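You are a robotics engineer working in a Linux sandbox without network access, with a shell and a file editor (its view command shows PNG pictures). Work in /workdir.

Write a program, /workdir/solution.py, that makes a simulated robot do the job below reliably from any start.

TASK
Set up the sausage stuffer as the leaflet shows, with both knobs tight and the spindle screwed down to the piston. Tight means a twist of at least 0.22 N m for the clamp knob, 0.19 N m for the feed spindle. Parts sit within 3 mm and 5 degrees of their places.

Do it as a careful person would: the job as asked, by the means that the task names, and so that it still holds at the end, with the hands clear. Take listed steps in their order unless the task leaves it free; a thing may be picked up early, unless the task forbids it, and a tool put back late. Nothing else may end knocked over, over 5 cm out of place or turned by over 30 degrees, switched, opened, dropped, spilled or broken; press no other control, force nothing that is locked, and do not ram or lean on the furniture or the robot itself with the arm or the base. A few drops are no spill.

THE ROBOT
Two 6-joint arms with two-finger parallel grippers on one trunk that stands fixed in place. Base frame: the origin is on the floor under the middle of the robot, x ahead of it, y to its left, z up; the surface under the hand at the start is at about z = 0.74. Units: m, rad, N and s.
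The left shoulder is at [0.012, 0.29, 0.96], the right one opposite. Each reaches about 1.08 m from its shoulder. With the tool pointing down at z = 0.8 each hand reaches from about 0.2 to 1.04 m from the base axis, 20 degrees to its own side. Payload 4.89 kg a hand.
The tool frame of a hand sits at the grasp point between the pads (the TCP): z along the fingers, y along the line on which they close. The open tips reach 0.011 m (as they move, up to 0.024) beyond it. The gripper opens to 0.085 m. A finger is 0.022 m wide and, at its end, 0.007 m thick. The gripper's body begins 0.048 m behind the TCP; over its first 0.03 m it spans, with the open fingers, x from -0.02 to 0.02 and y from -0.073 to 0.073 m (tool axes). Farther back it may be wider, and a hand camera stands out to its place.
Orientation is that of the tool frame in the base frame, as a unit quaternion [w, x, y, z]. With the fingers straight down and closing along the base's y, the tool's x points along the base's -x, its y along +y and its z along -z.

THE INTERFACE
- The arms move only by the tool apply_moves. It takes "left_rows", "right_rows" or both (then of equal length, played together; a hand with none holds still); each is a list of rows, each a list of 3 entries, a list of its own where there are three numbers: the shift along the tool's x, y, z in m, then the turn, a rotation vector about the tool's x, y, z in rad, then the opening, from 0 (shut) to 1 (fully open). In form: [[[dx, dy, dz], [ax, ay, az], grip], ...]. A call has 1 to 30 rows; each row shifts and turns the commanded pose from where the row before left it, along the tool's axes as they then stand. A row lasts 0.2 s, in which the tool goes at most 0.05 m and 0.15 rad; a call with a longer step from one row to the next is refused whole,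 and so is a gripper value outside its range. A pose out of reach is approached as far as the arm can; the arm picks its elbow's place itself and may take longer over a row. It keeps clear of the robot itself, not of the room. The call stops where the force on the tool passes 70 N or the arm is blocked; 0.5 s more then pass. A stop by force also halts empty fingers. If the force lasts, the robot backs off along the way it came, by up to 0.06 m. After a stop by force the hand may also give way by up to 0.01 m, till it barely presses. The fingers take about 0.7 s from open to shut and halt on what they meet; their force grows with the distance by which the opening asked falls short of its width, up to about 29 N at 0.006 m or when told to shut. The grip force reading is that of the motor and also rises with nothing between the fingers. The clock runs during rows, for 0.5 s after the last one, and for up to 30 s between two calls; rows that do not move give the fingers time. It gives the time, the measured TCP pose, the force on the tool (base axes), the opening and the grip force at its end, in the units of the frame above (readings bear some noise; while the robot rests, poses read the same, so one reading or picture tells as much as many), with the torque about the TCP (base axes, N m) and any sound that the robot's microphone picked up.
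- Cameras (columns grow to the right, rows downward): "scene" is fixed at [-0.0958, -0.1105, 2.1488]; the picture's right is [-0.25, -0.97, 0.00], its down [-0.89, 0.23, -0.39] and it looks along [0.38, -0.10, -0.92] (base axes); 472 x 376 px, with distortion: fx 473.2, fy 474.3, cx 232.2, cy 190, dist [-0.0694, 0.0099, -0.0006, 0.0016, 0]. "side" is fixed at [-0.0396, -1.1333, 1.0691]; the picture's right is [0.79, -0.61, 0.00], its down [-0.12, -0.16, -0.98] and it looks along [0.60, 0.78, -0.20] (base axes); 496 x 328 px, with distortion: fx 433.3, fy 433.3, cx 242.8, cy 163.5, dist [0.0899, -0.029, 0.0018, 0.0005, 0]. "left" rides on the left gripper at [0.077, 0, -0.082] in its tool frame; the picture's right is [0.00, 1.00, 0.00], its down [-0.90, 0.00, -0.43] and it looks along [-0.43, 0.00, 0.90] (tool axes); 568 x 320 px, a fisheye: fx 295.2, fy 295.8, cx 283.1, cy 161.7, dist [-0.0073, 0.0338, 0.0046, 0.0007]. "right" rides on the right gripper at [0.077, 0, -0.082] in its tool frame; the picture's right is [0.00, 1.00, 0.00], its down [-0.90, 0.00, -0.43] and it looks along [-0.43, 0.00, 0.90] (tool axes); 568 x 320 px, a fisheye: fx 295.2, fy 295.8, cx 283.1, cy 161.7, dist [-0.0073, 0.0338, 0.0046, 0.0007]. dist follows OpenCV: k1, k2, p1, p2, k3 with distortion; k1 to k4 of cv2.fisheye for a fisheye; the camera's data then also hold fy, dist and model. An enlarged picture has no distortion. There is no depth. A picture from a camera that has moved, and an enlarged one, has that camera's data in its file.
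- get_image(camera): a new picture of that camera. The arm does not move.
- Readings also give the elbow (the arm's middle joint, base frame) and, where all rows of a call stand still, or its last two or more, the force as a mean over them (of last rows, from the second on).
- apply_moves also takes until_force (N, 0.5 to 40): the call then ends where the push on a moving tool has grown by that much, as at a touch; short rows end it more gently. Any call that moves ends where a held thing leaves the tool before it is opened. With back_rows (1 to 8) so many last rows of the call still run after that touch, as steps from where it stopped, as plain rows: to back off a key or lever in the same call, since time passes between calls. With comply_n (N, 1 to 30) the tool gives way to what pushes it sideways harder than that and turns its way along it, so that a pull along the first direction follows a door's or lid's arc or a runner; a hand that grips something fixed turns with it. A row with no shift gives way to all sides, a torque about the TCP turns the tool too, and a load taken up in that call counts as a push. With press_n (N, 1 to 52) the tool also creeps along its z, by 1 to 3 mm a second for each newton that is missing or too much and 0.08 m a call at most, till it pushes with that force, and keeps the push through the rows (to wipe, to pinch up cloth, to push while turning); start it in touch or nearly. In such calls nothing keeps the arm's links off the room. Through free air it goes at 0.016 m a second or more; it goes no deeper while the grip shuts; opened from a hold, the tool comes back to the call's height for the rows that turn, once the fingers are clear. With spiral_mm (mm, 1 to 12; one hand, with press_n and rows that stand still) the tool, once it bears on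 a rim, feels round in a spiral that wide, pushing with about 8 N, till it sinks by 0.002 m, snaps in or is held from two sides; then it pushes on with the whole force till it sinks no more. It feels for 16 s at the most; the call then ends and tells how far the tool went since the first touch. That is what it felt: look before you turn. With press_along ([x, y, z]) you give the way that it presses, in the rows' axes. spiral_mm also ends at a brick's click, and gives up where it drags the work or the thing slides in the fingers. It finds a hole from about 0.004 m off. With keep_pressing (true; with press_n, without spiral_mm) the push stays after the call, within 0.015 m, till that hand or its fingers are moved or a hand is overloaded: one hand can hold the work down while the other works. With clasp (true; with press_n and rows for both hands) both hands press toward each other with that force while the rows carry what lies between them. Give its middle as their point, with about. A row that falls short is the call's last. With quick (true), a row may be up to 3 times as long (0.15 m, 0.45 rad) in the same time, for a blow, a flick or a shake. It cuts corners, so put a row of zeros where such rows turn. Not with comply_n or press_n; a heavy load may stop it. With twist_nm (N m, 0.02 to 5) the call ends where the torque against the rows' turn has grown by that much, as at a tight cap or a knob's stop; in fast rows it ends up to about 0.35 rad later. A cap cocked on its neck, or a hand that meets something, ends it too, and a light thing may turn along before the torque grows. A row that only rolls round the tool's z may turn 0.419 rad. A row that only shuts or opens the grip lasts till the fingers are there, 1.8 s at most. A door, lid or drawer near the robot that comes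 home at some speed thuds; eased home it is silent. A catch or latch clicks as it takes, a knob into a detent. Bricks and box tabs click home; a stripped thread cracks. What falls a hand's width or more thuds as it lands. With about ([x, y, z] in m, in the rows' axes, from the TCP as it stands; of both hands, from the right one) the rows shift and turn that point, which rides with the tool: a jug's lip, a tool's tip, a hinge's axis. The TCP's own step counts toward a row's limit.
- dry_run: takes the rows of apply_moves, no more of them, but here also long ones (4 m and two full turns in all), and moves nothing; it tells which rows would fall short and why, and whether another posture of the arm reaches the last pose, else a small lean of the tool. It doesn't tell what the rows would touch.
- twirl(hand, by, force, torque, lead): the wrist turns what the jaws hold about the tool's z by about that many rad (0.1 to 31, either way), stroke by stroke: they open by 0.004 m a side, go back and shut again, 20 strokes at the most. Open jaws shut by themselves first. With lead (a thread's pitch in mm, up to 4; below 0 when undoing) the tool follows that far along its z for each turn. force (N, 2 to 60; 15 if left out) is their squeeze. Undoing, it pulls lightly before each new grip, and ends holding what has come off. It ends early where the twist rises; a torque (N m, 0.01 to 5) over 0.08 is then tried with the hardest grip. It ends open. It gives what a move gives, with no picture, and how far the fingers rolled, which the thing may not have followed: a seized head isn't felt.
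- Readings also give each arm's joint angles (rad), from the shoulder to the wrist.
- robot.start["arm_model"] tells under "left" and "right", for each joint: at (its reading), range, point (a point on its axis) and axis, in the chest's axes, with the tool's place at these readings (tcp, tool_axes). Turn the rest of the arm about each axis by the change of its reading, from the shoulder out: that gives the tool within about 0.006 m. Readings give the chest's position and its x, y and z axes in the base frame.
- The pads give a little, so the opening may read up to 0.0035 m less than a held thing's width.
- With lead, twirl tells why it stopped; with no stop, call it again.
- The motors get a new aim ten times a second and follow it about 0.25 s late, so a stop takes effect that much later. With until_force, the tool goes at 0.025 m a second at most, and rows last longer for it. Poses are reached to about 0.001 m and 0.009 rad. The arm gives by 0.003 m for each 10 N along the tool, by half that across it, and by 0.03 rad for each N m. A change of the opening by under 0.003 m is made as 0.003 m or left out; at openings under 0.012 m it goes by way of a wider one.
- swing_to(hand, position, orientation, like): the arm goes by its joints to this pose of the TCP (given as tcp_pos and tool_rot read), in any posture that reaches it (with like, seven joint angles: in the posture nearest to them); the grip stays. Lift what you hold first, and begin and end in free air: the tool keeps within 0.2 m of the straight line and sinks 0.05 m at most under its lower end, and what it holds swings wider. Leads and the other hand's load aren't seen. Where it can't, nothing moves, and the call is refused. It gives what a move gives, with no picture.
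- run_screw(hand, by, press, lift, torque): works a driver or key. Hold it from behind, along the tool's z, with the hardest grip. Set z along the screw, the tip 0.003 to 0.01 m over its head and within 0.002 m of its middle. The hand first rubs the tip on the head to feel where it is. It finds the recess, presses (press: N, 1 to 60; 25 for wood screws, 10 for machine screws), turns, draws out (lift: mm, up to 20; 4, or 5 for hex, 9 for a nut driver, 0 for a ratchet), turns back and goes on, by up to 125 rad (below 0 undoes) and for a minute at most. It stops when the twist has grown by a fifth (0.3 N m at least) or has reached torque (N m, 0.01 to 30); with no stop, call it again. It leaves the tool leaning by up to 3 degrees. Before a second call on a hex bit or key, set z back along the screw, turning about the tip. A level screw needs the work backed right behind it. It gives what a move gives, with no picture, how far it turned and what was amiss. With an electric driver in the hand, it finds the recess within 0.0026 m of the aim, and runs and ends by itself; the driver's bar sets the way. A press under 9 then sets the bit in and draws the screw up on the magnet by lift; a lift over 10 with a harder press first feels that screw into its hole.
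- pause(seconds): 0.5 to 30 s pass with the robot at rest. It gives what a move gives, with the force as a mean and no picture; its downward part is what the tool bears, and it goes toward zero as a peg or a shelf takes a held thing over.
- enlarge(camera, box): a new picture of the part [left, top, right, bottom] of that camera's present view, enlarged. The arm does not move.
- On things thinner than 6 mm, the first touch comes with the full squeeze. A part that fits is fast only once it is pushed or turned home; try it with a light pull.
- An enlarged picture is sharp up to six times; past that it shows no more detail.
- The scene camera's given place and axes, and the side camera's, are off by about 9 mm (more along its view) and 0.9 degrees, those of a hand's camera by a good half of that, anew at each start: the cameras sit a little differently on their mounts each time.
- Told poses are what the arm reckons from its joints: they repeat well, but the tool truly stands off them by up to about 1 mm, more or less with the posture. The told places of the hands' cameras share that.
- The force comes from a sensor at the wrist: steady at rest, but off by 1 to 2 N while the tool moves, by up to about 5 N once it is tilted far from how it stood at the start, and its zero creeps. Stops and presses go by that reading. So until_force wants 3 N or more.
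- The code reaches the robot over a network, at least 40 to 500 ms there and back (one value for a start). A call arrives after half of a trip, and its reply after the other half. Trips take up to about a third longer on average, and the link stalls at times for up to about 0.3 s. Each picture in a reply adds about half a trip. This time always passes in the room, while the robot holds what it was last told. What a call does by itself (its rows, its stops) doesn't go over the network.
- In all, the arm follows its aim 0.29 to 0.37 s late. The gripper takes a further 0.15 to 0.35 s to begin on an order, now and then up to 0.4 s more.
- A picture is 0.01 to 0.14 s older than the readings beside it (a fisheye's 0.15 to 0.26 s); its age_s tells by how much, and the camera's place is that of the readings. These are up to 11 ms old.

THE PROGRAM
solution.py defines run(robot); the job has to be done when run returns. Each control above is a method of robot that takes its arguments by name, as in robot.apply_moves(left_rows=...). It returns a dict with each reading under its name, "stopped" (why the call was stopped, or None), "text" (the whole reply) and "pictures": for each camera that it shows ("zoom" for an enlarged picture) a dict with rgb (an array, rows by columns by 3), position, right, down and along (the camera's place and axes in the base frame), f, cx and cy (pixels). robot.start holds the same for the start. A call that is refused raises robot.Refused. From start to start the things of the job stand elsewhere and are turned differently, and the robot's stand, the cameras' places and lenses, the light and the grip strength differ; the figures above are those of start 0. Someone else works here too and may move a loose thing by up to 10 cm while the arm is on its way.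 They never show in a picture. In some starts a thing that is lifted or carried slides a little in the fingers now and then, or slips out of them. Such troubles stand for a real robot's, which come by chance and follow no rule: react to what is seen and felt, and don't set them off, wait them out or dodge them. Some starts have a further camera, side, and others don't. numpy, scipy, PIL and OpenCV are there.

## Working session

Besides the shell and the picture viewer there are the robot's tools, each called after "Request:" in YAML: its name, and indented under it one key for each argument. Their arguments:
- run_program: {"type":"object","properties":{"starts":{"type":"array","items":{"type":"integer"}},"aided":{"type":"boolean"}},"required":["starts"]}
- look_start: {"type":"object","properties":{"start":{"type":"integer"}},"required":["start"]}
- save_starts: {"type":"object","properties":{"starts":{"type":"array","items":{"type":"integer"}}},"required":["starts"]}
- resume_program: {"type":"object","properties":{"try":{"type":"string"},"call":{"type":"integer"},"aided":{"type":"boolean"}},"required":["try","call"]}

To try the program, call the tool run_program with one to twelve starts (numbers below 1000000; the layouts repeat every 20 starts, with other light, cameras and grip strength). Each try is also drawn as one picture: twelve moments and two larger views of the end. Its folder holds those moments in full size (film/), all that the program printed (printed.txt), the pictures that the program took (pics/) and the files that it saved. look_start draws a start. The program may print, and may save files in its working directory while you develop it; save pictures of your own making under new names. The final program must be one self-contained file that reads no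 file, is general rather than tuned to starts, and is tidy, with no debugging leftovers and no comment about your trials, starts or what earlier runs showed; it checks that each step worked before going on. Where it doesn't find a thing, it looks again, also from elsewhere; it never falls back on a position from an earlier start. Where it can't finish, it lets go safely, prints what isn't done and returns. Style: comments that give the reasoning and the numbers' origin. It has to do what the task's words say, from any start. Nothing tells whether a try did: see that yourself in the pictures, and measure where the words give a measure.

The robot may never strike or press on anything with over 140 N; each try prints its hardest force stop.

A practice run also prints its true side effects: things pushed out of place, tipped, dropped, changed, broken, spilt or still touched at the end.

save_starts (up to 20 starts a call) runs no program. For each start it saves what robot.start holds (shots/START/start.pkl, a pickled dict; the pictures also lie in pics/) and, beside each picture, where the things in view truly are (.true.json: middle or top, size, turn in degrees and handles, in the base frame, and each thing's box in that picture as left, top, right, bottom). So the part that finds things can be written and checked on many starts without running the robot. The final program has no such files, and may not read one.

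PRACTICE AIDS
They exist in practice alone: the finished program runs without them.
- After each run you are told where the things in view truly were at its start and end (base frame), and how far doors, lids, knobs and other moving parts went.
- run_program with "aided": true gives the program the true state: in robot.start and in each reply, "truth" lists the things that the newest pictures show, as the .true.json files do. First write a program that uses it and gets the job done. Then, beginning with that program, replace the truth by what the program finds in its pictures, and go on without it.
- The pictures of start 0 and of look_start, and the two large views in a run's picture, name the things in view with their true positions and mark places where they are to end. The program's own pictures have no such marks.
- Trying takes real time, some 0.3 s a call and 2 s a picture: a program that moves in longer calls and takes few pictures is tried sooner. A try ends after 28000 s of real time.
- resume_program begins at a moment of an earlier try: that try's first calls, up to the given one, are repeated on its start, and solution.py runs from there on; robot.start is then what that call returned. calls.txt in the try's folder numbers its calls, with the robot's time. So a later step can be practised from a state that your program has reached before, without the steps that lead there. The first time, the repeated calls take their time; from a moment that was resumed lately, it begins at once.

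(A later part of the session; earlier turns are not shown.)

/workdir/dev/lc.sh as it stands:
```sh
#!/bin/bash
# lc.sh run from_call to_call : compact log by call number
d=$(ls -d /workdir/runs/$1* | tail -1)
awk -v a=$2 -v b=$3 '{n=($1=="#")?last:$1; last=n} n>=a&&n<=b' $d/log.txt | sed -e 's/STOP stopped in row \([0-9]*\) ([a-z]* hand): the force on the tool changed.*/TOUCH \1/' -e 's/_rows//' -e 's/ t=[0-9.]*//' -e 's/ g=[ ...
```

```bash
cd /workdir && cat src/h_pick.py
```

```text
# ----------------------------------------------------------------------------
# Taking parts up, handing them over and putting them down
# ----------------------------------------------------------------------------

def grasp_at(point, z, x, width, depth, penalty=0.0):
    """Fingers along z whose tips, shut on `width`, reach `depth` past the point (all in mm)."""
    tcp = np.array(point) * MM + unit(z) * (depth * MM - fingertips(width * MM))
    return Grasp(frame_from(tcp, z, x), width * MM, penalty)


def level(degrees):
    return np.array([math.cos(degrees * DEG), math.sin(degrees * DEG), 0])


# The grasps by which screws are turned. The spindle is taken by its hub, with the handle between the fingers. Turned
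# by 30 degrees, the handle leaves the camera a view of the screw and is about to bear on the pads' edges.
SCREW_GRASPS = {"knob": [grasp_at((0, 0, 20), -EZ, level(a + 22.5), 31.4, 14) for a in range(0, 360, 45)],
                "spindle": [grasp_at((0, 0, 108), -EZ, level(a - 30), 30, 21) for a in (0, 180)]}


def grasps(kind, T):
    """The ways to take a part up that lies at T."""
    down = -T[2, :3]
    bearing = math.atan2(down[1], down[0]) / DEG
    if kind == "frame":
        return [grasp_at((0, -61, SLOT_TOP), -EZ, side * EY, 48, 22) for side in (-1, 1)]      # by the outlet's block
    if kind == "barrel":
        # Wider than the jaws, so it is pinched by its wall; the tips stay 6 mm above the meat.
        return [grasp_at(41.5 * level(a) + 100 * EZ, -EZ, level(a + side), 4, 22)
                for a in range(0, 360, 20) for side in (90, -90)]
    if kind == "piston":
        return [grasp_at((0, 0, 32), -EZ, level(a), 26, 14) for a in range(0, 360, 20)]
    if kind == "bridge":
        # One that has tumbled is taken off its middle, which leaves the other hand room to take it over.
        places = (0, -20, 20) if T[2, 2] > 0.7 else (-28, 28)
        z = max((EZ, -EZ, EY, -EY), key=lambda axis: axis @ down)
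        height, width, depth = (14, 34, 11) if z[2] else (34, 14, 24)
        return [grasp_at((x, 0, 7) - z * height / 2, z, side * EX, width, depth, abs(x) / 4) for side in (1, -1) for x in places]
    if kind == "knob":
        # One that has tumbled is taken from straight above, by any two flats that stand upright.
        flats = [y for y in (level(a + 22.5) for a in range(0, 360, 45)) if abs(y @ down) < 0.3 and T[2, 2] < 0.9]
        return SCREW_GRASPS[kind] + [grasp_at(KNOB_HEAD * EZ, down - y * (y @ down), np.cross(y, down), 31.4, depth, 8 - depth)
                                     for y in flats for depth in (8, 5.5, 3.5)]
    if kind == "spindle":
        return SCREW_GRASPS[kind] if T[2, 2] > 0.8 else [
            grasp_at((0, 0, z), level(bearing), side * EZ, 14, depth, abs(z - 52) / 4 + 7 - depth)
            for z in (52, 44, 60, 36, 68, 28, 20) for side in (1, -1) for depth in (7, 5)]
    # The horn's flange has to stand square in its slot. If the horn lies rolled, the tool leans by that much in
    # all: a share of it now, the rest at the slot.
    square = 90 * round(bearing / 90)
    found = [grasp_at((0, 0, z), level(square + share * (bearing - square)), side * EZ, 18, depth,
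                      abs(z - 45) / 6 + 8 - depth + abs((share - 0.5) * (bearing - square)) / 4 + 12 * (side > 0))
             for z in (45, 35, 65) for side in (1, -1) for depth in (8, 5) for share in (0, 0.5, 1)]
    return [Grasp(g.local @ turn(EZ * a * DEG), g.width, g.penalty + abs(a) / 2) for g in found for a in (0, -8, 8)]


def leaning(grasp, angle):
    """The grasp tipped about the line on which the fingers close, with their leading corners as deep as before."""
    corner = shift(x=math.copysign(0.011, -angle), z=fingertips(grasp.width))
    return grasp._replace(local=grasp.local @ corner @ turn(EY * angle) @ inv(corner))


def anyhow(hand, grasp):
    return True


class Picker(Workplace):
    def finger_room(self, hand, thing, T, grasp, opening):
        """The room round the open hand, up to 12 mm, on a part at T. The fingers fit into the barrel with it."""
        inside = self.barrel.clearance(apply(T, [thing.centre]), 0.01) < 0
        poses = [T @ grasp.local @ shift(z=z) for z in (0, -0.02, -0.045)]
        return hand.clearance(poses, grasp.width + opening, [thing, self.barrel] if inside else [thing], cap=0.012)

    def open_grasps(self, hand, thing, T, candidates):
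        """Those of the grasps on a part at T that are in reach and clear of everything, the roomiest first.

        Only where there are none, as close by the frame, does the tool lean away or do the fingers open less.
        """
        options = []
        for opening, leans in itertools.product((FINGER_ROOM, 0.008), ((0,), (22, -22), (35, -35))):
            for grasp, lean in itertools.product(candidates, leans):
                grasp = leaning(grasp, lean * DEG)._replace(opening=opening)
                tool = T @ grasp.local
                fingers = np.vstack([hand_shape(round((grasp.width + more) / MM))[1] for more in (0, opening)])
                q = hand.posture(tool) if apply(tool, fingers)[:, 2].min() > TABLE_Z + MM else None
                if q is not None and hand.posture(tool @ shift(z=-0.1)) is not None:
                    room = self.finger_room(hand, thing, T, grasp, opening)
                    if room > 0:
                        options.append((min(room / MM, 10) - grasp.penalty - 0.5 * abs(q[5]), grasp))
            if options:
                break
        return [grasp for _, grasp in sorted(options, key=lambda item: -item[0])]

    def choice(self, thing, T, tests, hands, candidates=None):
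        """The hand and grasp that pass the first test that any do, the nearer hand first; else that hand and None."""
        hands = sorted(hands, key=lambda hand: np.linalg.norm(hand.joints.points[0] - T[:3, 3]))
        options = functools.lru_cache(None)(lambda hand: self.open_grasps(hand, thing, T, candidates or grasps(thing.kind, T)))
        return next(((hand, grasp) for suits in tests for hand in hands for grasp in options(hand) if suits(hand, grasp)),
                    (hands[0], None))

    def seize(self, thing, *tests):
        """Looks from 0.16 m and again from just above the grasp, and grips. Returns the hand; None if none can."""
        looker = self.choice(thing, thing.T, tests, self.hands)[0]
        views = self.locate(looker, thing)
        hand, grasp = self.choice(thing, thing.T, tests, self.hands)
        if grasp is None:
            return None
        if hand is not looker:
            # Each arm has its own errors, so it goes by its own pictures.
            views = self.locate(hand, thing)
        hand.travel([thing.T @ grasp.local @ shift(z=-0.05)])
        if not self.check(hand, thing, 0.004, views):
            self.search(hand, thing)
            raise Failed(f"the {thing.kind} was moved")
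        grasp = self.choice(thing, thing.T, tests, [hand])[1]
        if grasp is None:
            return None
        if gap_between(hand.T, thing.T @ grasp.local @ shift(z=-0.05))[1] > 0.1:
            hand.travel([thing.T @ grasp.local @ shift(z=-0.05)])
        hand.take(thing, grasp)
        return hand

    def way_out(self, hand):
        """The poses by which the held part is drawn out from under the fitted horn; none if it does not lie there."""
        def caught(T):
            rising = [apply(moved(T, z * EZ) @ hand.hold, hand.held.points) for z in np.arange(0, 0.05, 0.008)]
            return self.horn.clearance(np.vstack(rising), 0.01) < 0.003

        if self.horn not in self.fitted or not caught(hand.T):
            return []
        low = moved(hand.T, 0.002 * EZ)
        for distance, bearing in itertools.product((0.02, 0.04, 0.06), range(0, 360, 45)):
            way = [moved(low, step * level(bearing)) for step in np.arange(0.01, distance + MM, 0.01)]
            if not caught(way[-1]) and hand.clearance(way, hand.gap, loaded=True) > 0:
                return [low, way[-1]]
        return []

    def lift(self, hand):
        """Raises the held part by 0.05 m, and lays it back if it no longer sits in the fingers as it was taken.

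        The screws are not judged so, since the fingers may hide most of them.
        """
        thing, way = hand.held, self.way_out(hand)
        low = way[-1] if way else hand.T
        hand.move(*way, moved(low, 0.05 * EZ), speed=0.015, rest=2)
        if thing.kind not in SCREW_GRASPS and hand.measure_hold() < 0.35:
            hand.move(low, speed=0.002, rest=0, until_force=4)
            hand.let_go()
            thing.fallen = True
            raise Failed(f"the {thing.kind} has turned in the fingers")

    def fetch(self, thing, *tests):
        """Takes a part up, unless a hand has it already."""
        for hand in self.hands:
            if hand.held is thing:
                return hand
        hand = self.seize(thing, *tests)
        if hand:
            self.lift(hand)
        return hand

    def meeting(self, giver, thing, grasp, holds):
        """Where the other hand can take a part over by one of `holds`: the part's pose and that grasp, or None.

        Both tools lean in alike from their own sides: by 45 degrees if the grasps are square to each other, and
        level if they face each other. The more they lean, the higher they meet, since the wrists then hang lower.
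        """
        def open_to(hand, tool):
            q = hand.posture(tool)
            return q is not None and hand.clearance([tool], 0.05, [thing]) >= 0.03 and hand.route(tool, self.parking(hand), q)

        taker, side = self.other(giver), 1 if giver is self.right else -1
        spots = sorted(itertools.product((0.5, 0.6, 0.7), (-0.24, -0.12, 0, 0.12)),
                       key=lambda p: 0.1 * side * p[1] - min(np.linalg.norm(p - self.frame.middle[:2]), 0.25))
        for hold in holds:
            a, b = grasp.local[:3, 2], hold.local[:3, 2]
            points = apply(inv(grasp.local) @ hold.local, hand_shape(round((hold.width + FINGER_ROOM) / MM))[1])
            if a @ b > 0.8 or min(solid.distance(points).min() for solid in hand_shape(round(grasp.width / MM))[0]) < 0.002:
                continue
            own = frame_from(thing.centre, a - b, a + b if a @ b > -0.9 else -grasp.local[:3, 0])
            height = TABLE_Z + 0.22 - 0.21 * min(0, a @ b)
            for bearing, spot in itertools.product((90, 60, 120), spots):
                T = frame_from((*spot, height), side * level(bearing), -EZ) @ inv(own)
                if all(open_to(hand, T @ g.local @ shift(z=z)) for hand, g in ((giver, grasp), (taker, hold)) for z in (0, -0.1)):
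                    return T, hold
        return None

    def hand_over(self, giver, T, hold):
        thing, taker = giver.held, self.other(giver)
        self.park(taker)
        giver.travel([T @ inv(giver.hold)])
        giver.measure_hold()
        thing.T = giver.T @ giver.hold
        taker.aim_gap(hold.width + FINGER_ROOM)
        taker.travel([thing.T @ hold.local @ shift(z=-0.1)])
        taker.take(thing, hold)
        giver.let_go()
        self.park(giver)
        return taker

    def free_spots(self, hand, near):
        """Poses for the held part on bare table: the nearest first, but all the roomy ones before the others.

        The part is turned as it hangs from an upright tool, and then set level if that takes less than 37 degrees.
        The spots keep 0.12 m more from the table's left edge, where the forearm would come near the wall.
        """
        thing = hand.held
        others = hand.others() + [self.space]
        places = [p for p in itertools.product(np.arange(0.36, 0.9, 0.03), np.arange(-0.5, 0.5, 0.03), [TABLE_Z])
                  if self.table.distance(np.array([p, p + 0.12 * EY])).max() < 0]
        places.sort(key=lambda p: np.linalg.norm((p - near)[:2]))
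        for room, place, yaw in itertools.product((0.045, 0.02), places, (0, 90, -90, 180)):
            T = tool_down((0, 0, 0), yaw_of(hand.T) + yaw * DEG) @ hand.hold
            tilt = wrap(angle_between(T[:3, 2], EZ), 90 * DEG)
            T = turn(unit(np.cross(T[:3, 2], EZ)) * tilt) @ T if abs(tilt) < 37 * DEG else T
            T = moved(T, place - np.r_[apply(T, thing.centre)[:2], apply(T, thing.points)[:, 2].min()])
            if (all(other.clearance(apply(T, thing.points[::3]), room) >= room for other in others)
                    and hand.posture(T @ inv(hand.hold)) is not None
                    and self.finger_room(hand, thing, T, hand.grasp, FINGER_ROOM) > 0.008):
                yield T

    def put_down(self, hand, near, good=lambda T: True):
        """Lowers the held part by feel onto a free spot that is `good`."""
        if hand.has_hub:
            # Held by its hub it cannot be laid flat, so it goes back to the other hand first.
            meeting = self.meeting(hand, self.spindle, hand.grasp, grasps("spindle", SEARCH["spindle"].rest))
            if meeting is None:
                raise Failed("the spindle cannot be laid down")
            hand = self.hand_over(hand, *meeting)
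        hand.measure_hold()
        spots = filter(good, itertools.islice(self.free_spots(hand, near), 80))
        above = hand.travel(moved(T @ inv(hand.hold), 0.025 * EZ) for T in spots)
        hand.move(moved(above, -0.035 * EZ), speed=0.002, rest=0, until_force=4)
        if not hand.stopped:
            raise Failed(f"the {hand.held.kind} has not touched the table")
        hand.let_go()

    def set_aside(self, thing):
        hand = self.fetch(thing, anyhow)
        if hand is None:
            raise Failed(f"no hand can move the {thing.kind}")
        self.put_down(hand, hand.position)

    def drag(self, thing):
        """Draws a part 0.04 m under the shut fingertips, the way that leaves it the most room."""
        points, others = apply(thing.T, thing.points), self.left.others([thing])
        step = max((0.04 * level(a) for a in range(0, 360, 15)),
                   key=lambda step: min(other.clearance(points + step, 0.05) for other in others))
        top = thing.middle - EZ * entries(thing.middle + EZ, thing.middle[None], [(thing.shape, thing.T)]).min()
        touches = [Grasp(inv(thing.T) @ tool_down(top + fingertips(0) * EZ, a * DEG), 0.0) for a in range(0, 360, 30)]

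        def reaches(hand, touch):
            return hand.posture(moved(thing.T @ touch.local, step)) is not None

        hand, touch = self.choice(thing, thing.T, [reaches], self.hands, touches)
        if touch is None or thing is self.barrel:       # the barrel would topple
            raise Failed(f"no hand finds a hold on the {thing.kind}")
        self.park(self.other(hand))
        hand.aim_gap(0)
        above = hand.travel([moved(thing.T @ touch.local, 0.02 * EZ)])
        hand.move(moved(above, -0.028 * EZ), speed=0.002, rest=0, until_force=4)
        if hand.stopped:
            hand.move(moved(hand.T, step), speed=0.004, press_n=10, press_along=(-hand.T[2, :3]).tolist())
            thing.T, thing.fallen = moved(thing.T, step), True
        hand.move(moved(hand.T, 0.04 * EZ), speed=0.02)

    def make_room(self, thing):
        """Frees a part that offers no hold: a loose neighbour is set aside, but from the frame it is drawn away."""
        points = apply(thing.T, thing.points)
        loose = [other for other in self.parts if other is not thing and other not in self.fitted]
        hemming = [other for other in loose if other.clearance(points, 0.06) < 0.06]
        if hemming and self.frame.clearance(points, 0.02) > 0.015:
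            self.set_aside(min(hemming, key=lambda other: np.linalg.norm(other.middle - thing.middle)))
        else:
            self.drag(thing)

    def seatings(self, hand, thing, grasp, targets):
        """The targets at which the hand can set the part down, held so, and let go: the roomiest first.

        The last joint should then be near its middle, or for a screw near its lower end, with a long stroke ahead.
        """
        wrist = -2.6 if thing.kind in SCREW_GRASPS else 0.0
        found = []
        for target in targets:
            tool = target @ grasp.local
            q = hand.posture(tool) if angle_between(tool[:3, 2], -EZ) < (47 if thing is self.horn else 20) * DEG else None
            # On its way there the part may have to pass over the frame's studs.
            rise = max(0.022, TABLE_Z + STUD_TOP * MM + 0.008 - apply(target, thing.points)[:, 2].min())
            if q is not None and hand.posture(moved(tool, rise * EZ)) is not None:
                room = self.finger_room(hand, thing, target, grasp, 0.012)
                if room > 0.002:
                    found.append((room / MM - abs(hand.joints.roll(q) - wrist), target))
        return [target for _, target in sorted(found, key=lambda item: -item[0])]

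    def bring(self, thing, targets):
        """Returns a hand that holds the part so that it can set it on one of the targets.

        That is the hand that takes it up, or the other one after a hand-over (the lying spindle, a tumbled knob or
        bridge). Where neither will do, the part is first carried toward the middle, between the arms.
        """
        def direct(hand, grasp):
            return self.seatings(hand, thing, grasp, targets)

        @functools.lru_cache(None)
        def holds(hand):
            upright_grasps = grasps(thing.kind, targets[0]) if thing.kind in ("knob", "spindle", "bridge") else []
            return [grasp for grasp in upright_grasps if direct(hand, grasp)]

        def handed(hand, grasp):
            return self.meeting(hand, thing, grasp, holds(self.other(hand)))

        if thing.fallen and np.linalg.norm((thing.middle - apply(targets[0], thing.centre))[:2]) < 0.01:
            thing.T = targets[0]    # it slipped right above its place, so it is looked for there first
        for _ in range(3):
            hand = self.fetch(thing, direct, handed, anyhow)
            if hand is None:
                self.make_room(thing)
            elif direct(hand, hand.grasp):
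                return hand
            elif meeting := handed(hand, hand.grasp):
                return self.hand_over(hand, *meeting)
            else:
                self.put_down(hand, np.array([0.55, 0, TABLE_Z]), lambda T: self.choice(thing, T, (direct, handed), self.hands)[1])
        raise Failed(f"no hand can carry the {thing.kind} to its place")
```

```bash
cd /workdir && cat src/i_place.py src/j_screw.py src/k_run.py; cat dev/m_all.py dev/rec.py
```

```text
# ----------------------------------------------------------------------------
# Putting parts in their places
# ----------------------------------------------------------------------------

def spun(T, count):
    return [T @ turn(EZ * 2 * math.pi * k / count) for k in range(count)]


# Where a part belongs in the frame's axes, with all its equivalent turns; how far above that it first meets its
# counterpart; and the push (N) at which it counts as down. For a screw this is where its thread begins.
Seat = namedtuple("Seat", "poses entry push")
BARREL_FOOT, MEAT_TOP, BRIDGE_TOP = 0.052, 0.124, 0.176
SEATS = {
    "horn": Seat(spun(frame_from((0, (SLOT_Y + 1.8) * MM, 0.036), -EY, EX), 4), 0.035, 6),
    "barrel": Seat(spun(shift(z=BARREL_FOOT), 18), 0.008, 7),
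    "piston": Seat(spun(shift(z=MEAT_TOP), 18), 0.028, 8),
    "bridge": Seat(spun(shift(z=SHOULDER * MM), 2), 0.026, 6),
    "spindle": Seat(spun(shift(z=BRIDGE_TOP - 0.003), 18), 0.004, 4),
}
KNOB_SEATS = [Seat(spun(shift(x=side * POST_X * MM, z=STUD_TOP * MM - 0.0052), 16), 0.0052, 4) for side in (1, -1)]

# Sideways offsets at which a part that does not go in is tried next.
PROBES = [np.zeros(3)] + [r * MM * level(a) for r in (1, 2) for a in (90, 270, 0, 180)]


class Fitter(Picker):
    def sight_frame(self, hand):
        """Fits the frame anew, after searching for it if it has been moved. The parts on it go with it."""
        before = self.frame.T
        view = hand.shoot(self.frame.middle, 0.13, self.frame)
        T, share = fit(self.frame.shape, before, [view], (0.004, 0.004, 0.001, 0.002, 0.002, 0.03), 0.004)
        if share > 0.5:
            self.frame.T = T
        else:
            self.search(hand, self.frame)
        for thing in self.fitted:
            thing.T = self.frame.T @ inv(before) @ thing.T
        if share <= 0.5:
            raise Failed("the frame is not where it was")

    def base_for(self, thing):
        """The pose in whose axes a part's seat is given. The spindle's nut shares the bridge's 0.9 mm of play."""
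        if thing is self.spindle:
            return moved(self.frame.T, (self.bridge.T - self.frame.T)[:3, 3] * (1, 1, 0))
        return self.frame.T

    def work_place(self):
        """Where the frame is to stand: where it is, if a hand reaches over each screw with 10 mm to spare.

        Otherwise it is nearer to the robot, by less than the 5 cm that anything may be shifted, and clear of the board.
        """
        tops = [seat.poses[0] @ SCREW_GRASPS["knob"][0].local for seat in KNOB_SEATS]
        tops.append(SEATS["spindle"].poses[0] @ SCREW_GRASPS["spindle"][0].local)
        nearer = [moved(self.frame.T, step * level(a)) for step in (0.03, 0.044) for a in (150, 210, 180)]
        board = apply(self.board.T, self.board.points)
        for T in [self.frame.T] + [T for T in nearer if Thing("work space", T).clearance(board, 0.01) > 0.004]:
            tools = [tool_down((T @ top)[:3, 3] + (0.01, 0, 0.025), math.pi) for top in tops]
            if all(any(hand.posture(tool) is not None for hand in self.hands) for tool in tools):
                break
        return T

    def set_up_frame(self):
        """Sets aside what lies in the work space, and slides the frame there if need be."""
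        if self.space.T is None:
            self.space.T = self.work_place()
        for thing in self.parts:
            if self.space.clearance(apply(thing.T, thing.points), 0.01) < 0.005:
                self.set_aside(thing)
        if gap_between(self.frame.T, self.space.T)[0] > 0.01:
            hand = self.seize(self.frame, lambda _, grasp: grasp.local[2, 2] < -0.99)
            if hand is None:
                raise Failed("no hand finds a hold on the frame")
            try:
                # It takes about 18 N to slide, under which arm and pads give by 6 mm.
                step = (self.space.T - self.frame.T)[:3, 3] * (1, 1, 0)
                hand.move(moved(hand.T, step + 0.006 * unit(step)), speed=0.004, rest=2, until_force=30)
            finally:
                hand.let_go()
            self.frame.T = upright((*self.frame.T[:2, 3], TABLE_Z), yaw_of(self.frame.T))
            self.sight_frame(hand)
            if gap_between(self.frame.T, self.space.T)[0] > 0.01:
                raise Failed("the frame has not come nearer")

    def insert(self, thing, seat):
        """Fetches a part and lowers it into its seat by feel; where it meets a rim it is lifted and tried aside.

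        Returns the hand, which still holds it, and the upward force that it read while the part hung free.
        """
        targets = [self.frame.T @ T for T in seat.poses]
        hand = self.bring(thing, targets)
        seatings = self.seatings(hand, thing, hand.grasp, targets)
        if not seatings:
            raise Failed(f"the {thing.kind} cannot be set in its place as it is held")
        target = inv(self.frame.T) @ seatings[0]

        def goal(height, offset=0):
            return self.base_for(thing) @ moved(target, offset + height * EZ) @ inv(hand.hold)

        def height():
            return (inv(self.frame.T) @ hand.T @ hand.hold)[2, 3] - target[2, 3]

        thing.fallen = False
        hand.travel([goal(seat.entry + 0.012)])
        hanging = hand.force[2]
        for offset in PROBES:
            hand.measure_hold()
            self.sight_frame(hand)
            if thing is self.spindle:
                self.check(hand, self.bridge, 0.003)
            hand.settle(goal(seat.entry + 0.0025, offset), hand.hold[:3, 3])
            hand.move(goal(max(seat.entry - 0.005, 0.002), offset), speed=0.0007, rest=0, until_force=4)
            if not hand.stopped:
                # The aim lies well below the seat, since arm and pads give by up to 5 mm under the push.
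                hand.move(goal(-0.009, offset), speed=0.002, rest=0, until_force=seat.push)
            # The push may have moved it in the fingers. But its seat has edges like its own, so only a clear fit counts.
            hand.measure_hold(least_share=0.7)
            if hand.stopped and height() < 0.0015:
                return hand, hanging
            hand.move(moved(hand.T, (seat.entry + 0.012 - height()) * EZ), speed=0.005, rest=2)
        raise Failed(f"the {thing.kind} does not go into its place")

    def confirm(self, hand, thing, place):
        """Looks at a part that has been let go, and in doubt from other sides too: the task allows 3 mm and 5 degrees."""
        views, lookouts = [], self.lookouts(hand, thing, 0.13)
        for number in range(3):
            if number:
                hand.aim_gap(MAX_GAP)
                hand.travel(lookouts)
            self.sight_frame(hand)
            views = self.check(hand, thing, 0.004, views)
            miss = inv(self.frame.T @ place) @ thing.T
            if views and np.linalg.norm(miss[:3, 3]) < 0.003 and angle_between(miss[:3, 2], EZ) < 5 * DEG:
                return
        raise Failed(f"the {thing.kind} is not seen in its place")

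    def fit_part(self, thing):
        seat = SEATS[thing.kind]
        hand, _ = self.insert(thing, seat)
        hand.let_go()
        self.confirm(hand, thing, seat.poses[0])
        self.fitted.append(thing)


# ----------------------------------------------------------------------------
# Screwing
# ----------------------------------------------------------------------------

# The thread's pitch; the turn after which the part offers the same grasp again; how far the fingers rise to pass
# over its handle; the height of its foot when it is home; the twist (N m) that the task calls tight; and the twist
# aimed at. That is several times the reading's noise (0.015) more, but short of what makes the pads slip on a knob
# (0.5) or the frame slide round under the spindle (0.33).
Thread = namedtuple("Thread", "pitch period lift home tight aim")
THREADS = {"knob": Thread(0.00125, 45 * DEG, 0.0, BRIDGE_TOP, 0.22, 0.34),
           "spindle": Thread(0.004, 180 * DEG, 0.021, MEAT_TOP + 0.032, 0.19, 0.245)}
ROLL_LIMIT = 2.95       # rad; the last joint ends at 3.05


class Screwer(Fitter):
    def screw_rows(self, hand, angle, pace):
        """Rows that turn the held screw in about its own axis and follow its lead."""
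        count = max(1, math.ceil(abs(angle) / pace))
        step = shift(z=-THREADS[hand.held.kind].pitch * angle / count / (2 * math.pi)) @ turn(-EZ * angle / count)
        return [hand.row(hand.hold @ step @ inv(hand.hold))] * count

    def stroke(self, hand, pace):
        """Turns till the wrist is at its end. Returns whether the screw began to resist before that."""
        hand.play(self.screw_rows(hand, ROLL_LIMIT - hand.roll, pace) + [hand.row()], twist_nm=0.1)
        return bool(hand.stopped)

    def start_thread(self, thing, seat):
        """Sets a screw on its thread and gives it a first, slow stroke. Returns the hand, which still holds it."""
        hand, hanging = self.insert(thing, seat)
        hand.move(moved(hand.T, -MM * EZ), rest=0)
        first = hand.roll
        cocked = self.stroke(hand, ROW_TURN)
        if not cocked:
            # Pulled with 4 N more than its weight, a screw whose thread has not taken just comes up.
            low = hand.T
            hand.move(moved(low, 0.007 * EZ), speed=0.0007, rest=0, until_force=float(np.clip(hand.force[2] - hanging + 4, 4, 12)))
            if hand.stopped and hand.T[2, 3] < low[2, 3] + 0.004:
                self.fitted.append(thing)
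                return hand
        hand.play(self.screw_rows(hand, first - hand.roll, ROW_TURN) + [hand.row()])
        raise Failed(f"the thread of the {thing.kind} has not taken")

    def regrip(self, hand, thing, axis):
        """Lets go, turns the wrist back and grips again, square on the thread's axis. Returns the torque's zero."""
        thread = THREADS[thing.kind]
        if hand.held:
            T, hand.held = hand.T @ hand.hold, None
            thing.T = upright((*axis[:2], T[2, 3]), yaw_of(T))
            hand.set_gap(hand.width + 0.014)
        back = thread.period * math.floor((hand.roll + ROLL_LIMIT) / thread.period)
        count = max(1, math.ceil(back / ROW_ROLL))
        hand.play([hand.row(shift(z=-thread.lift))] + [hand.row(turn(-EZ * back / count))] * count + [hand.row()] * 2)
        zero = hand.torque[2]
        if thing is self.spindle:
            self.sight_spindle(hand)
        grasp = min(SCREW_GRASPS[thing.kind], key=lambda g: gap_between(hand.T, thing.T @ g.local)[1])
        hand.move(thing.T @ grasp.local, speed=0.01, rest=1)
        zero = (zero + hand.torque[2]) / 2
        hand.set_gap(0)
        hand.held, hand.hold = thing, inv(grasp.local)
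        return zero

    def sight_spindle(self, hand):
        """Fits its height and the turn of its handle, on which the fingers must not land; its axis is known."""
        spindle = self.spindle
        view = hand.shoot(spindle.middle, spindle.radius + 0.01)
        T, share = fit(SPINDLE_FROM_ABOVE, spindle.T, [view], (0.001, 0.001, 0.002, 0.002, 0.002, 0.2), 0.004)
        if share > 0.4:
            spindle.T = upright((*spindle.T[:2, 3], T[2, 3]), yaw_of(T))

    def tighten(self, hand, thread, zero):
        """Goes on in small steps till the twist, read at rest, is what is aimed at; it grows by 1.5 N m a rad.

        A call that is stopped by twist_nm would not do here, since the wrist then springs back and undoes a little.
        """
        twists = [0.0]
        while len(twists) < 25 and hand.roll < ROLL_LIMIT:
            hand.play(self.screw_rows(hand, 0.03 if twists[-1] > 0.12 else 0.06, ROW_TURN) + [hand.row()] * 2)
            twists.append(hand.torque[2] - zero)
            # Where it is tight enough but grows no more, something is slipping and further turning does no good.
            if min(twists[-2:]) > thread.aim or sum(twist > thread.tight + 0.03 for twist in twists) > 8:
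                return True
        return False

    def screw_home(self, hand, thing, seat):
        thread = THREADS[thing.kind]
        if hand.held is None:
            # After a failed try the hand comes back from wherever it is.
            self.park(self.other(hand))
            hand.aim_gap(hand.width + FINGER_ROOM)
            hand.travel(thing.T @ grasp.local @ shift(z=-0.04) for grasp in SCREW_GRASPS[thing.kind])
            self.sight_frame(hand)
        axis = (self.base_for(thing) @ seat.poses[0])[:3, 3]
        for _ in range(20):
            self.regrip(hand, thing, axis)
            # Within 3 mm of home the pace is slow, so that the stop overshoots by only 0.1 rad.
            near = thing.T[2, 3] - self.frame.T[2, 3] < thread.home + 0.002 + thread.pitch / 2
            if self.stroke(hand, 0.08 if near else ROW_ROLL) and self.tighten(hand, thread, self.regrip(hand, thing, axis)):
                hand.let_go()
                return self.confirm(hand, thing, shift(*seat.poses[0][:2, 3], thread.home))
        raise Failed(f"the {thing.kind} does not come tight")


# ----------------------------------------------------------------------------
# The job
# ----------------------------------------------------------------------------

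class Job(Screwer):
    def attempt(self, step, *arguments):
        """Tries a step up to ten times. Every other time the hands are emptied and the table is looked over first."""
        for number in range(10):
            try:
                if number and number % 2 == 0:
                    self.empty_hands()
                    self.survey()
                return step(*arguments)
            except (Failed, self.robot.Refused) as failure:
                print(f"Try {number + 1}: {failure}.")
        raise Failed("ten tries have failed")

    def empty_hands(self):
        for hand in self.hands:
            if hand.held in self.fitted:
                hand.let_go()
            elif hand.held:
                self.put_down(hand, hand.position)

    def prepare(self):
        self.attempt(self.survey)
        for hand in self.hands:
            self.attempt(self.calibrate, hand)
        self.refine_survey()

    def screw(self, thing, seat):
        self.attempt(self.screw_home, self.attempt(self.start_thread, thing, seat), thing, seat)

    def inspect(self):
        """A last look at the parts, in case later work has knocked one off.

        They now shade each other, so a quarter of an outline counts as seen; the piston lies too deep even for that.
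        """
        hand = min(self.hands, key=lambda hand: np.linalg.norm(hand.position - self.frame.middle))
        for thing in (self.horn, self.barrel, self.bridge, *self.knobs):
            lookouts = self.lookouts(hand, thing, 0.2)
            for number in range(3):
                if number:
                    hand.travel(lookouts)
                if thing.fit([hand.shoot(thing.middle, thing.radius + 0.025, thing)], 0.003)[1] > 0.25:
                    break
            else:
                raise Failed(f"the {thing.kind} is no longer in its place")

    def steps(self):
        """The leaflet's order. Horn and barrel share a panel; the horn goes first, while there is room for the hand."""
        steps = [("finding the parts", self.prepare), ("setting up the frame", functools.partial(self.attempt, self.set_up_frame))]
        for thing in (self.horn, self.barrel, self.piston, self.bridge):
            steps.append((f"fitting the {thing.kind}", functools.partial(self.attempt, self.fit_part, thing)))
        for name, thing, seat in zip(("first knob", "second knob", "spindle"), (*self.knobs, self.spindle),
                                     (*KNOB_SEATS, SEATS["spindle"])):
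            steps.append((f"screwing the {name} tight", functools.partial(self.screw, thing, seat)))
        return steps + [("checking the result", self.inspect)]

    def withdraw(self):
        """Sets down what the hands still hold, and takes them away from the table."""
        for action in (self.empty_hands, *(functools.partial(self.park, hand) for hand in self.hands)):
            try:
                action()
            except (Failed, self.robot.Refused) as failure:
                print(f"While withdrawing: {failure}.")


def run(robot):
    job = Job(robot)
    steps = job.steps()
    for number, (_, step) in enumerate(steps):
        try:
            step()
        except (Failed, robot.Refused) as failure:
            print(f"Giving up, since {failure}. Not done: {', '.join(name for name, _ in steps[number:])}.")
            break
    job.withdraw()

_steps=Job.steps
def _logged_steps(W):
    def wrap_(k,name,step):
        def go():
            REC.note('STEP',name); step(); checkpoint(W,str(k))
        return go
    return [(name,wrap_(k,name,step)) for k,(name,step) in enumerate(_steps(W))]
Job.steps=_logged_steps
_print=print
def print(*a,**k):
    if 'file' not in k: REC.note('PRINT',*a); _print(REC.n,*a)
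    else: _print(*a,**k)
_run=run
def run(robot):
    _run(Rec(robot))


# ---- development only ----
import pickle as _pk, sys as _sys, time as _time, os as _os
def fmt(T): return np.round(np.r_[T[:3,3]*1000,rotvec(T)/DEG],2).tolist()
class Rec:
    """Logs all calls to log.txt"""
    def __init__(s, robot, start=None):
        s.r=robot; s.start=start or robot.start; s.Refused=robot.Refused; s.n=0; s.f=open('log.txt','w'); s.truth={}; s.t=0
        s.learn(robot.start)
        global REC; REC=s
    def learn(s,r):
        l=r.get('truth') or []
        for n in {t['name'] for t in l}: s.truth[n]=[t for t in l if t['name']==n]
    def note(s,*a):
        print('   #',*a,file=s.f,flush=True)
    def __getattr__(s,name):
        fn=getattr(s.r,name)
        def call(**k):
            s.n+=1
            d=' '.join(f"{a}={len(b) if a.endswith('rows') and not isinstance(b,int) else (np.round(b,3).tolist() if isinstance(b,(list,float)) else b)}" for a,b in k.items())
            try: r=fn(**k)
            except Exception as e:
                print(s.n,name,d,'REFUSED',e,file=s.f,flush=True); raise
            side='left' if 'left_rows' in k or k.get('hand')=='left' else 'right'
            o=''
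            if 't' in r:
                s.t=r['t']
                o=f"t={r['t']} p={r[side+'_tcp_pos']} F={r.get(side+'_mean force',r[side+'_contact_force'])} M={r[side+'_torque']} gap={r[side+'_finger_gap']} g={r[side+'_grasp_force']} q6={r[side+'_joint angles'][-1]}".replace(', ',',')
            ex=[l for l in r['text'].split('\n') if l and not l.startswith(('left_','right_','t:','chest','left joints allow','right joints allow','every row')) and 'times; it has' not in l]
            if name not in('dry_run','enlarge') or ex: print(s.n,name.replace('apply_moves','mv'),d,o,('STOP '+str(r['stopped'])) if r['stopped'] else '',' | '.join(ex),file=s.f,flush=True)
            s.learn(r)
            return r
        return call
    def true(s,kind):
        return [t for n,l in s.truth.items() if kind in n for t in l]
_fit=fit; _fitn=[0]
def _overlay(view,shape,T,label):
    im=np.clip(view.rgb*([115,135,150] if view.rgb.max()<20 else 1),0,255).astype(np.uint8).copy()
    p,n,o,off,st=view.edges(shape,T,0.001)
    if len(p):
        for q,a,s in zip(view.project(apply(T,p)),off,st):
            cv2.circle(im,tuple(int(round(x*8)) for x in q),8,(0,255,0) if s>8 and abs(a)<2 else (255,0,255),-1,cv2.LINE_AA,3)
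    cv2.putText(im,label,(3,18),0,0.6,(255,255,0),2)
    return im
_depth=[0]
def _logfit(shape,T,T2,share,views):
    f=_sys._getframe(2); names=[]
    while f is not None and len(names)<6: names.append(f.f_code.co_name); f=f.f_back
    if 'find' not in names:
        who=[n for n in names if n not in('<genexpr>','fit','<listcomp>')][0]
        REC.note(f'fit {REC.n}',who,round(share,2),'d',fmt(inv(T)@T2))
        _os.makedirs('ov',exist_ok=True)
        cv2.imwrite(f'ov/{REC.n:03d}_{who}.jpg',_overlay(views[0],shape,T2,f'{REC.n} {who} {share:.2f}')[...,::-1])
def fit(shape,T,views,*a,**k):
    T2,share=_fit(shape,T,views,*a,**k)
    if not _depth[0]: _logfit(shape,T,T2,share,views)
    return T2,share
_best_fit=best_fit
def best_fit(shape,guesses,views,*a):
    guesses=list(guesses); _depth[0]+=1
    try: T2,share=_best_fit(shape,guesses,views,*a)
    finally: _depth[0]-=1
    _logfit(shape,guesses[0],T2,share,views)
    return T2,share
def checkpoint(W,name,extra=None):
    r=REC.pause(seconds=0.5)
    for h in W.hands: h.read(r)
    st=dict(n=REC.n,start=REC.start,T=[t.T for t in W.things],table=W.table.corners/MM,extra=extra,space=W.space.T,fallen=[t.fallen for t in W.things],fitted=[W.things.index(t) for t in W.fitted],
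        hands=[dict(fix=h.fix,table_colour=h.table_colour,grip=h.grip,hold=h.hold,width=h.width,held=W.things.index(h.held) if h.held else None) for h in W.hands])
    _pk.dump(st,open(f'ck_{name}.pkl','wb')); REC.note('CHECKPOINT',name,REC.n)
def restore(robot,path):
    st=_pk.load(open(path,'rb')); R=Rec(robot,st['start']); R.n=st['n']; W=Job(R)
    W.table=Solid(st['table']); W.fitted=[W.things[i] for i in st.get('fitted',[])]
    for t,T in zip(W.things,st['T']): t.T=T
    W.space.T=st.get('space',W.frame.T)
    for t,f in zip(W.things,st.get('fallen',[])): t.fallen=f
    for h,d in zip(W.hands,st['hands']):
        h.__dict__.update(d); h.held=None if d['held'] is None else W.things[d['held']]; h.read(robot.start)
    return W,st['extra']
_view=Hand.view
def _logged_view(s,picture):
    v=_view(s,picture)
    with open('views.pkl','ab') as f:
        _pk.dump(dict(n=REC.n,key=(tuple(np.round(picture['position'],4)),round(picture['cx'],1),round(picture['cy'],1)),told=v.told,fix=s.fix,tc=s.table_colour,T=s.T,gap=s.gap,hold=s.hold,side=s.side,things=[t.T for t in s.things],truth=dict(REC.truth)),f)
    return v
Hand.view=_logged_view
```

```bash
cd /workdir && W=170 dev/lc.sh 036_start87 255 345 | cut -c1-170 | head -120; cat dev/mk_resume.sh; cat dev/ff.sh; cat dev/tools.py | head -60
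```

```text
256 mv left=17 p=[0.638,0.1276,0.9115] F=[0.07,0.19,0.58] M=[0.01,0.01,0.0] gap=0.0853 q6=-1.801  
   # fit 257 check 0.53 d [2.01, 1.23, 4.81, 1.86, -0.45, -1.0]
   # fit 257 check 0.45 d [-3.39, -0.85, 7.35, -0.41, -5.29, 1.61]
259 mv left=22 p=[0.6165,0.0984,0.8179] F=[-0.44,-0.01,1.38] M=[0.01,0.01,0.02] gap=0.0853 q6=0.588  
   # fit 260 check 0.37 d [-7.62, -4.09, -6.76, 2.35, 0.69, 3.23]
262 mv left=17 p=[0.6763,0.1077,1.0556] F=[-0.28,0.72,0.33] M=[-0.11,-0.06,0.01] gap=0.0853 q6=-0.199  
   # PRINT Try 5: the bridge was moved.
265 mv left=9 p=[0.6551,0.1052,0.9093] F=[0.47,0.77,0.63] M=[-0.07,0.06,0.03] gap=0.0853 q6=-0.195  
   # fit 266 check 0.43 d [0.25, -3.51, 0.19, 81.2, -0.16, 0.23]
268 mv left=9 p=[0.6542,0.1067,1.0504] F=[-0.27,0.69,0.01] M=[-0.07,-0.09,0.0] gap=0.0853 q6=-0.206  
271 mv left=9 p=[0.6554,0.1061,0.9088] F=[0.14,0.83,0.84] M=[-0.11,-0.01,0.01] gap=0.0853 q6=-0.199  
   # fit 272 check 0.42 d [2.94, 1.15, -1.03, -2.76, 1.6, -0.16]
274 mv left=9 p=[0.6556,0.1061,1.0498] F=[-0.19,0.77,0.22] M=[-0.1,-0.08,-0.01] gap=0.0853 q6=-0.199  
277 mv left=9 p=[0.6547,0.1063,0.9097] F=[0.2,0.79,0.77] M=[-0.08,-0.05,0.01] gap=0.0853 q6=-0.199  
   # fit 278 check 0.42 d [4.17, 0.9, -0.62, -2.27, 1.33, -0.14]
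280 mv left=9 p=[0.6573,0.1062,1.05] F=[-0.09,1.12,0.16] M=[-0.12,-0.05,0.0] gap=0.0853 q6=-0.208  
   # PRINT Try 6: the bridge is not clear to see.
283 mv left=16 p=[0.4194,0.4268,1.1986] F=[0.05,0.92,0.72] M=[-0.02,0.04,0.0] gap=0.0853 q6=-0.403  
284 mv left=14 p=[0.7201,0.2598,1.2007] F=[-0.06,1.07,0.39] M=[-0.15,-0.04,0.01] gap=0.0853 q6=0.038  
287 mv left=12 p=[0.4805,0.2595,1.1994] F=[0.26,0.81,0.56] M=[-0.05,-0.01,0.0] gap=0.0853 q6=0.065  
290 mv right=16 p=[0.7216,-0.2811,1.2008] F=[0.31,1.03,0.73] M=[-0.14,-0.01,0.0] gap=0.016 q6=0.014  
293 mv right=12 p=[0.4796,-0.281,1.2002] F=[0.13,1.15,0.13] M=[-0.13,0.02,0.0] gap=0.016 q6=0.009  
297 mv right=14 p=[0.4207,-0.6005,1.2013] F=[0.53,1.12,0.32] M=[-0.24,0.06,0.0] gap=0.016 q6=-0.801  
299 mv left=15 p=[0.6703,0.1185,0.9132] F=[0.7,0.81,0.55] M=[-0.12,0.04,0.01] gap=0.0853 q6=-0.195  
   # fit 300 check 0.5 d [-1.26, -7.8, -2.53, -95.93, 15.74, -6.72]
302 mv left=17 p=[0.638,0.1282,0.9112] F=[0.12,0.24,0.71] M=[0.0,0.01,-0.02] gap=0.0853 q6=-1.794  
   # fit 303 check 0.49 d [0.72, -1.02, -1.09, 5.57, -9.07, 1.59]
305 mv left=17 p=[0.6745,0.1089,1.0564] F=[-0.32,0.62,0.19] M=[-0.06,-0.06,0.0] gap=0.0853 q6=-0.197  
308 mv left=9 p=[0.6568,0.1068,0.9098] F=[0.43,1.04,0.42] M=[-0.13,0.04,0.01] gap=0.0853 q6=-0.201  
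   # fit 309 check 0.43 d [3.87, 1.05, -1.19, -2.95, 1.99, -0.27]
311 mv left=9 p=[0.6572,0.1066,1.0497] F=[0.06,0.76,-0.09] M=[-0.08,0.02,-0.01] gap=0.0853 q6=-0.201  
314 mv left=9 p=[0.6571,0.106,0.9097] F=[0.52,0.89,0.65] M=[-0.12,0.02,0.03] gap=0.0853 q6=-0.201  
   # fit 315 check 0.42 d [3.86, 1.01, -0.56, -2.25, 1.08, -0.11]
317 mv left=9 p=[0.656,0.1063,1.0502] F=[-0.16,0.8,-0.03] M=[-0.13,-0.04,-0.02] gap=0.0853 q6=-0.201  
   # PRINT Try 7: the bridge is not clear to see.
320 mv left=9 p=[0.6576,0.1065,0.9092] F=[0.49,1.04,1.11] M=[-0.13,0.05,0.01] gap=0.0853 q6=-0.201  
   # fit 321 check 0.42 d [3.43, 1.24, -0.24, -2.36, 0.52, -0.02]
323 mv left=9 p=[0.6574,0.1066,1.0497] F=[0.42,1.07,0.45] M=[-0.12,0.04,0.0] gap=0.0853 q6=-0.201  
326 mv left=9 p=[0.6552,0.1063,0.9095] F=[0.48,0.77,1.01] M=[-0.09,0.04,0.01] gap=0.0853 q6=-0.201  
   # fit 327 check 0.42 d [3.64, 1.11, -0.41, -2.29, 1.15, -0.15]
329 mv left=9 p=[0.6553,0.106,1.0496] F=[0.06,1.34,0.46] M=[-0.14,-0.01,-0.01] gap=0.0853 q6=-0.208  
332 mv left=9 p=[0.655,0.1053,0.9094] F=[0.65,0.62,1.02] M=[-0.1,0.05,0.01] gap=0.0853 q6=-0.199  
   # fit 333 check 0.44 d [0.27, -3.69, 0.16, 81.68, -0.4, 0.51]
335 mv left=9 p=[0.6538,0.1055,1.05] F=[0.54,0.66,0.1] M=[-0.11,0.07,0.0] gap=0.0853 q6=-0.199  
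   # PRINT Try 8: the bridge is not clear to see.
338 mv left=16 p=[0.4202,0.4267,1.2] F=[-0.08,0.34,0.22] M=[0.05,-0.02,0.0] gap=0.0853 q6=-0.4  
339 mv left=15 p=[0.7706,0.3411,1.1993] F=[0.26,1.21,0.66] M=[-0.15,-0.02,0.01] gap=0.0853 q6=-0.08  
342 mv left=12 p=[0.53,0.339,1.2005] F=[0.5,1.01,0.4] M=[-0.09,0.07,0.02] gap=0.0853 q6=-0.117  
345 mv right=19 p=[0.7698,-0.1995,1.2004] F=[0.75,1.11,0.13] M=[-0.14,0.11,0.01] gap=0.016 q6=0.119  
#!/bin/bash
# mk_resume.sh RUN ck first last 'extra python'
sed '/^_run=run/,$d' /workdir/dev/m_all.py > /tmp/m_res.py
cat >> /tmp/m_res.py <<F
def run(robot):
    W,_=restore(robot,'/workdir/runs/$1/ck_$2.pkl')
    for h in W.hands: h.grip=min(1,h.gap/MAX_GAP+0.002) if h.held is None else 0
    $5
    for name,step in W.steps()[$3:$4+1]:
        try: step()
        except Failed as e: print('NOT DONE',name); break
    W.withdraw()
F
cd /workdir; ./b.sh /tmp/m_res.py
#!/bin/bash
# ff.sh mode seed starts... (split over two processes)
export OMP_NUM_THREADS=1 OPENBLAS_NUM_THREADS=1
m=$1; s=$2; shift 2; a=(); b=(); i=0
for k in "$@"; do if (( i++ % 2 )); then a+=($k); else b+=($k); fi; done
python3 /workdir/dev/fake.py $m $s ${a[@]} > /tmp/f1.txt 2>&1 &
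python3 /workdir/dev/fake.py $m $s ${b[@]} > /tmp/f2.txt 2>&1; wait
cat /tmp/f1.txt /tmp/f2.txt | sort -n | cut -c1-420
import sys,glob,pickle,json,os
_src=''.join(open(f).read() for f in sorted(glob.glob('/workdir/src/*.py')))
open('/tmp/lib.py','w').write(_src)
exec(compile(_src,'/tmp/lib.py','exec'))
from PIL import Image, ImageDraw
from scipy.optimize import least_squares
np.set_printoptions(precision=3,suppress=True,linewidth=170)
def overlay(view,items,reach=0.001,zoom=1,label=''):
    im=np.clip(view.rgb*([115,135,150] if view.rgb.max()<20 else 1),0,255).astype(np.uint8).copy()
    if zoom!=1: im=cv2.resize(im,None,fx=zoom,fy=zoom,interpolation=cv2.INTER_CUBIC)
    for shape,T in items:
        p,n,o,off,st=view.edges(shape,T,reach)
        if len(p)==0: continue
        for q,a,s in zip(view.project(apply(T,p)),off,st):
            c=(0,255,0) if s>8 and abs(a)<1.5 else (255,0,255)
            cv2.circle(im,tuple(int(round(((x+0.5)*zoom-0.5)*8)) for x in q),8,c,-1,cv2.LINE_AA,3)
    cv2.putText(im,str(label),(3,18),0,0.6,(255,255,0),2)
    return im
def sheet(ims,out='/tmp/a.png',cols=3,s=None):
    ims=[Image.fromarray(i) for i in ims]
    if s: ims=[i.resize((s,int(s*i.height/i.width)),Image.LANCZOS) for i in ims]
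    w=max(i.width for i in ims);h=max(i.height for i in ims)
    W=Image.new('RGB',(w*min(cols,len(ims)),h*((len(ims)+cols-1)//cols)))
    for k,i in enumerate(ims): W.paste(i,((k%cols)*w,(k//cols)*h))
    W.save(out)
def ortho(view,T,x,y,res):
    xs=np.arange(x[0],x[1],res); ys=np.arange(y[1],y[0],-res)
    X,Y=np.meshgrid(xs,ys); P=apply(T,np.stack([X,Y,X*0],-1).reshape(-1,3)*MM)
    im=np.clip(view.colours(view.project(P).reshape(len(ys),len(xs),2)),0,255).astype(np.uint8)
    return im
def fitdims(make,dims,free,poses,groups,reach=(3,2,1.2,0.8,0.8),posefree=(1,1,1,0,0,1),cams=None):
    """groups: list of (pose index, view). cams: list of lists of views sharing a fix."""
    dims=dict(dims); poses=list(poses); pf=np.array(posefree,bool); cams=cams or []
    for rc in reach:
        shape=make(**dims); obs=[]
        for pi,v in groups:
            p,n,o,off,st=v.edges(shape,poses[pi],rc*MM); k=st>8
            obs.append((pi,v,o[k],v.project(apply(poses[pi],p[k]))+n[k]*off[k,None]))
        fx0=[c[0].fix for c in cams]; cache={}
        def unpack(x):
            d=dict(dims); d.update({k:dims[k]+x[i] for i,k in enumerate(free)}); i=len(free); P=[]
            for T in poses:
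                t=np.zeros(6); t[pf]=x[i:i+pf.sum()]; i+=pf.sum(); P.append(T@twist(t*[MM,MM,MM,.01,.01,.01]))
            for c,f0 in zip(cams,fx0):
                f=f0@twist(x[i:i+6]*[MM,MM,MM,.003,.003,.003]); i+=6
                for v in c: v.fix=f
            return d,P
        def res(x):
            d,P=unpack(x); key=tuple(d.values())
            if key not in cache: cache[key]=make(**d)
            sh=cache[key]; out=[]
            for pi,v,o,t in obs:
                for j in np.unique(o):
                    fl=v.project(apply(P[pi],sh[j].corners)); lp=fl[cv2.convexHull(fl.astype(np.float32),returnPoints=False).ravel()]
                    sd=np.roll(lp,-1,0)-lp; ok=np.linalg.norm(sd,axis=1)>0.05; nn=unit(sd[ok][:,::-1]*(1,-1))
                    out.append((t[o==j]@nn.T-(lp[ok]*nn).sum(1)).max(1))
            return np.r_[np.concatenate(out),x*0.02]
        n=len(free)+pf.sum()*len(poses)+6*len(cams)
        def jac(x):
            r0=res(x); return np.column_stack([(res(x+0.05*e)-r0)/0.05 for e in np.eye(n)])
```

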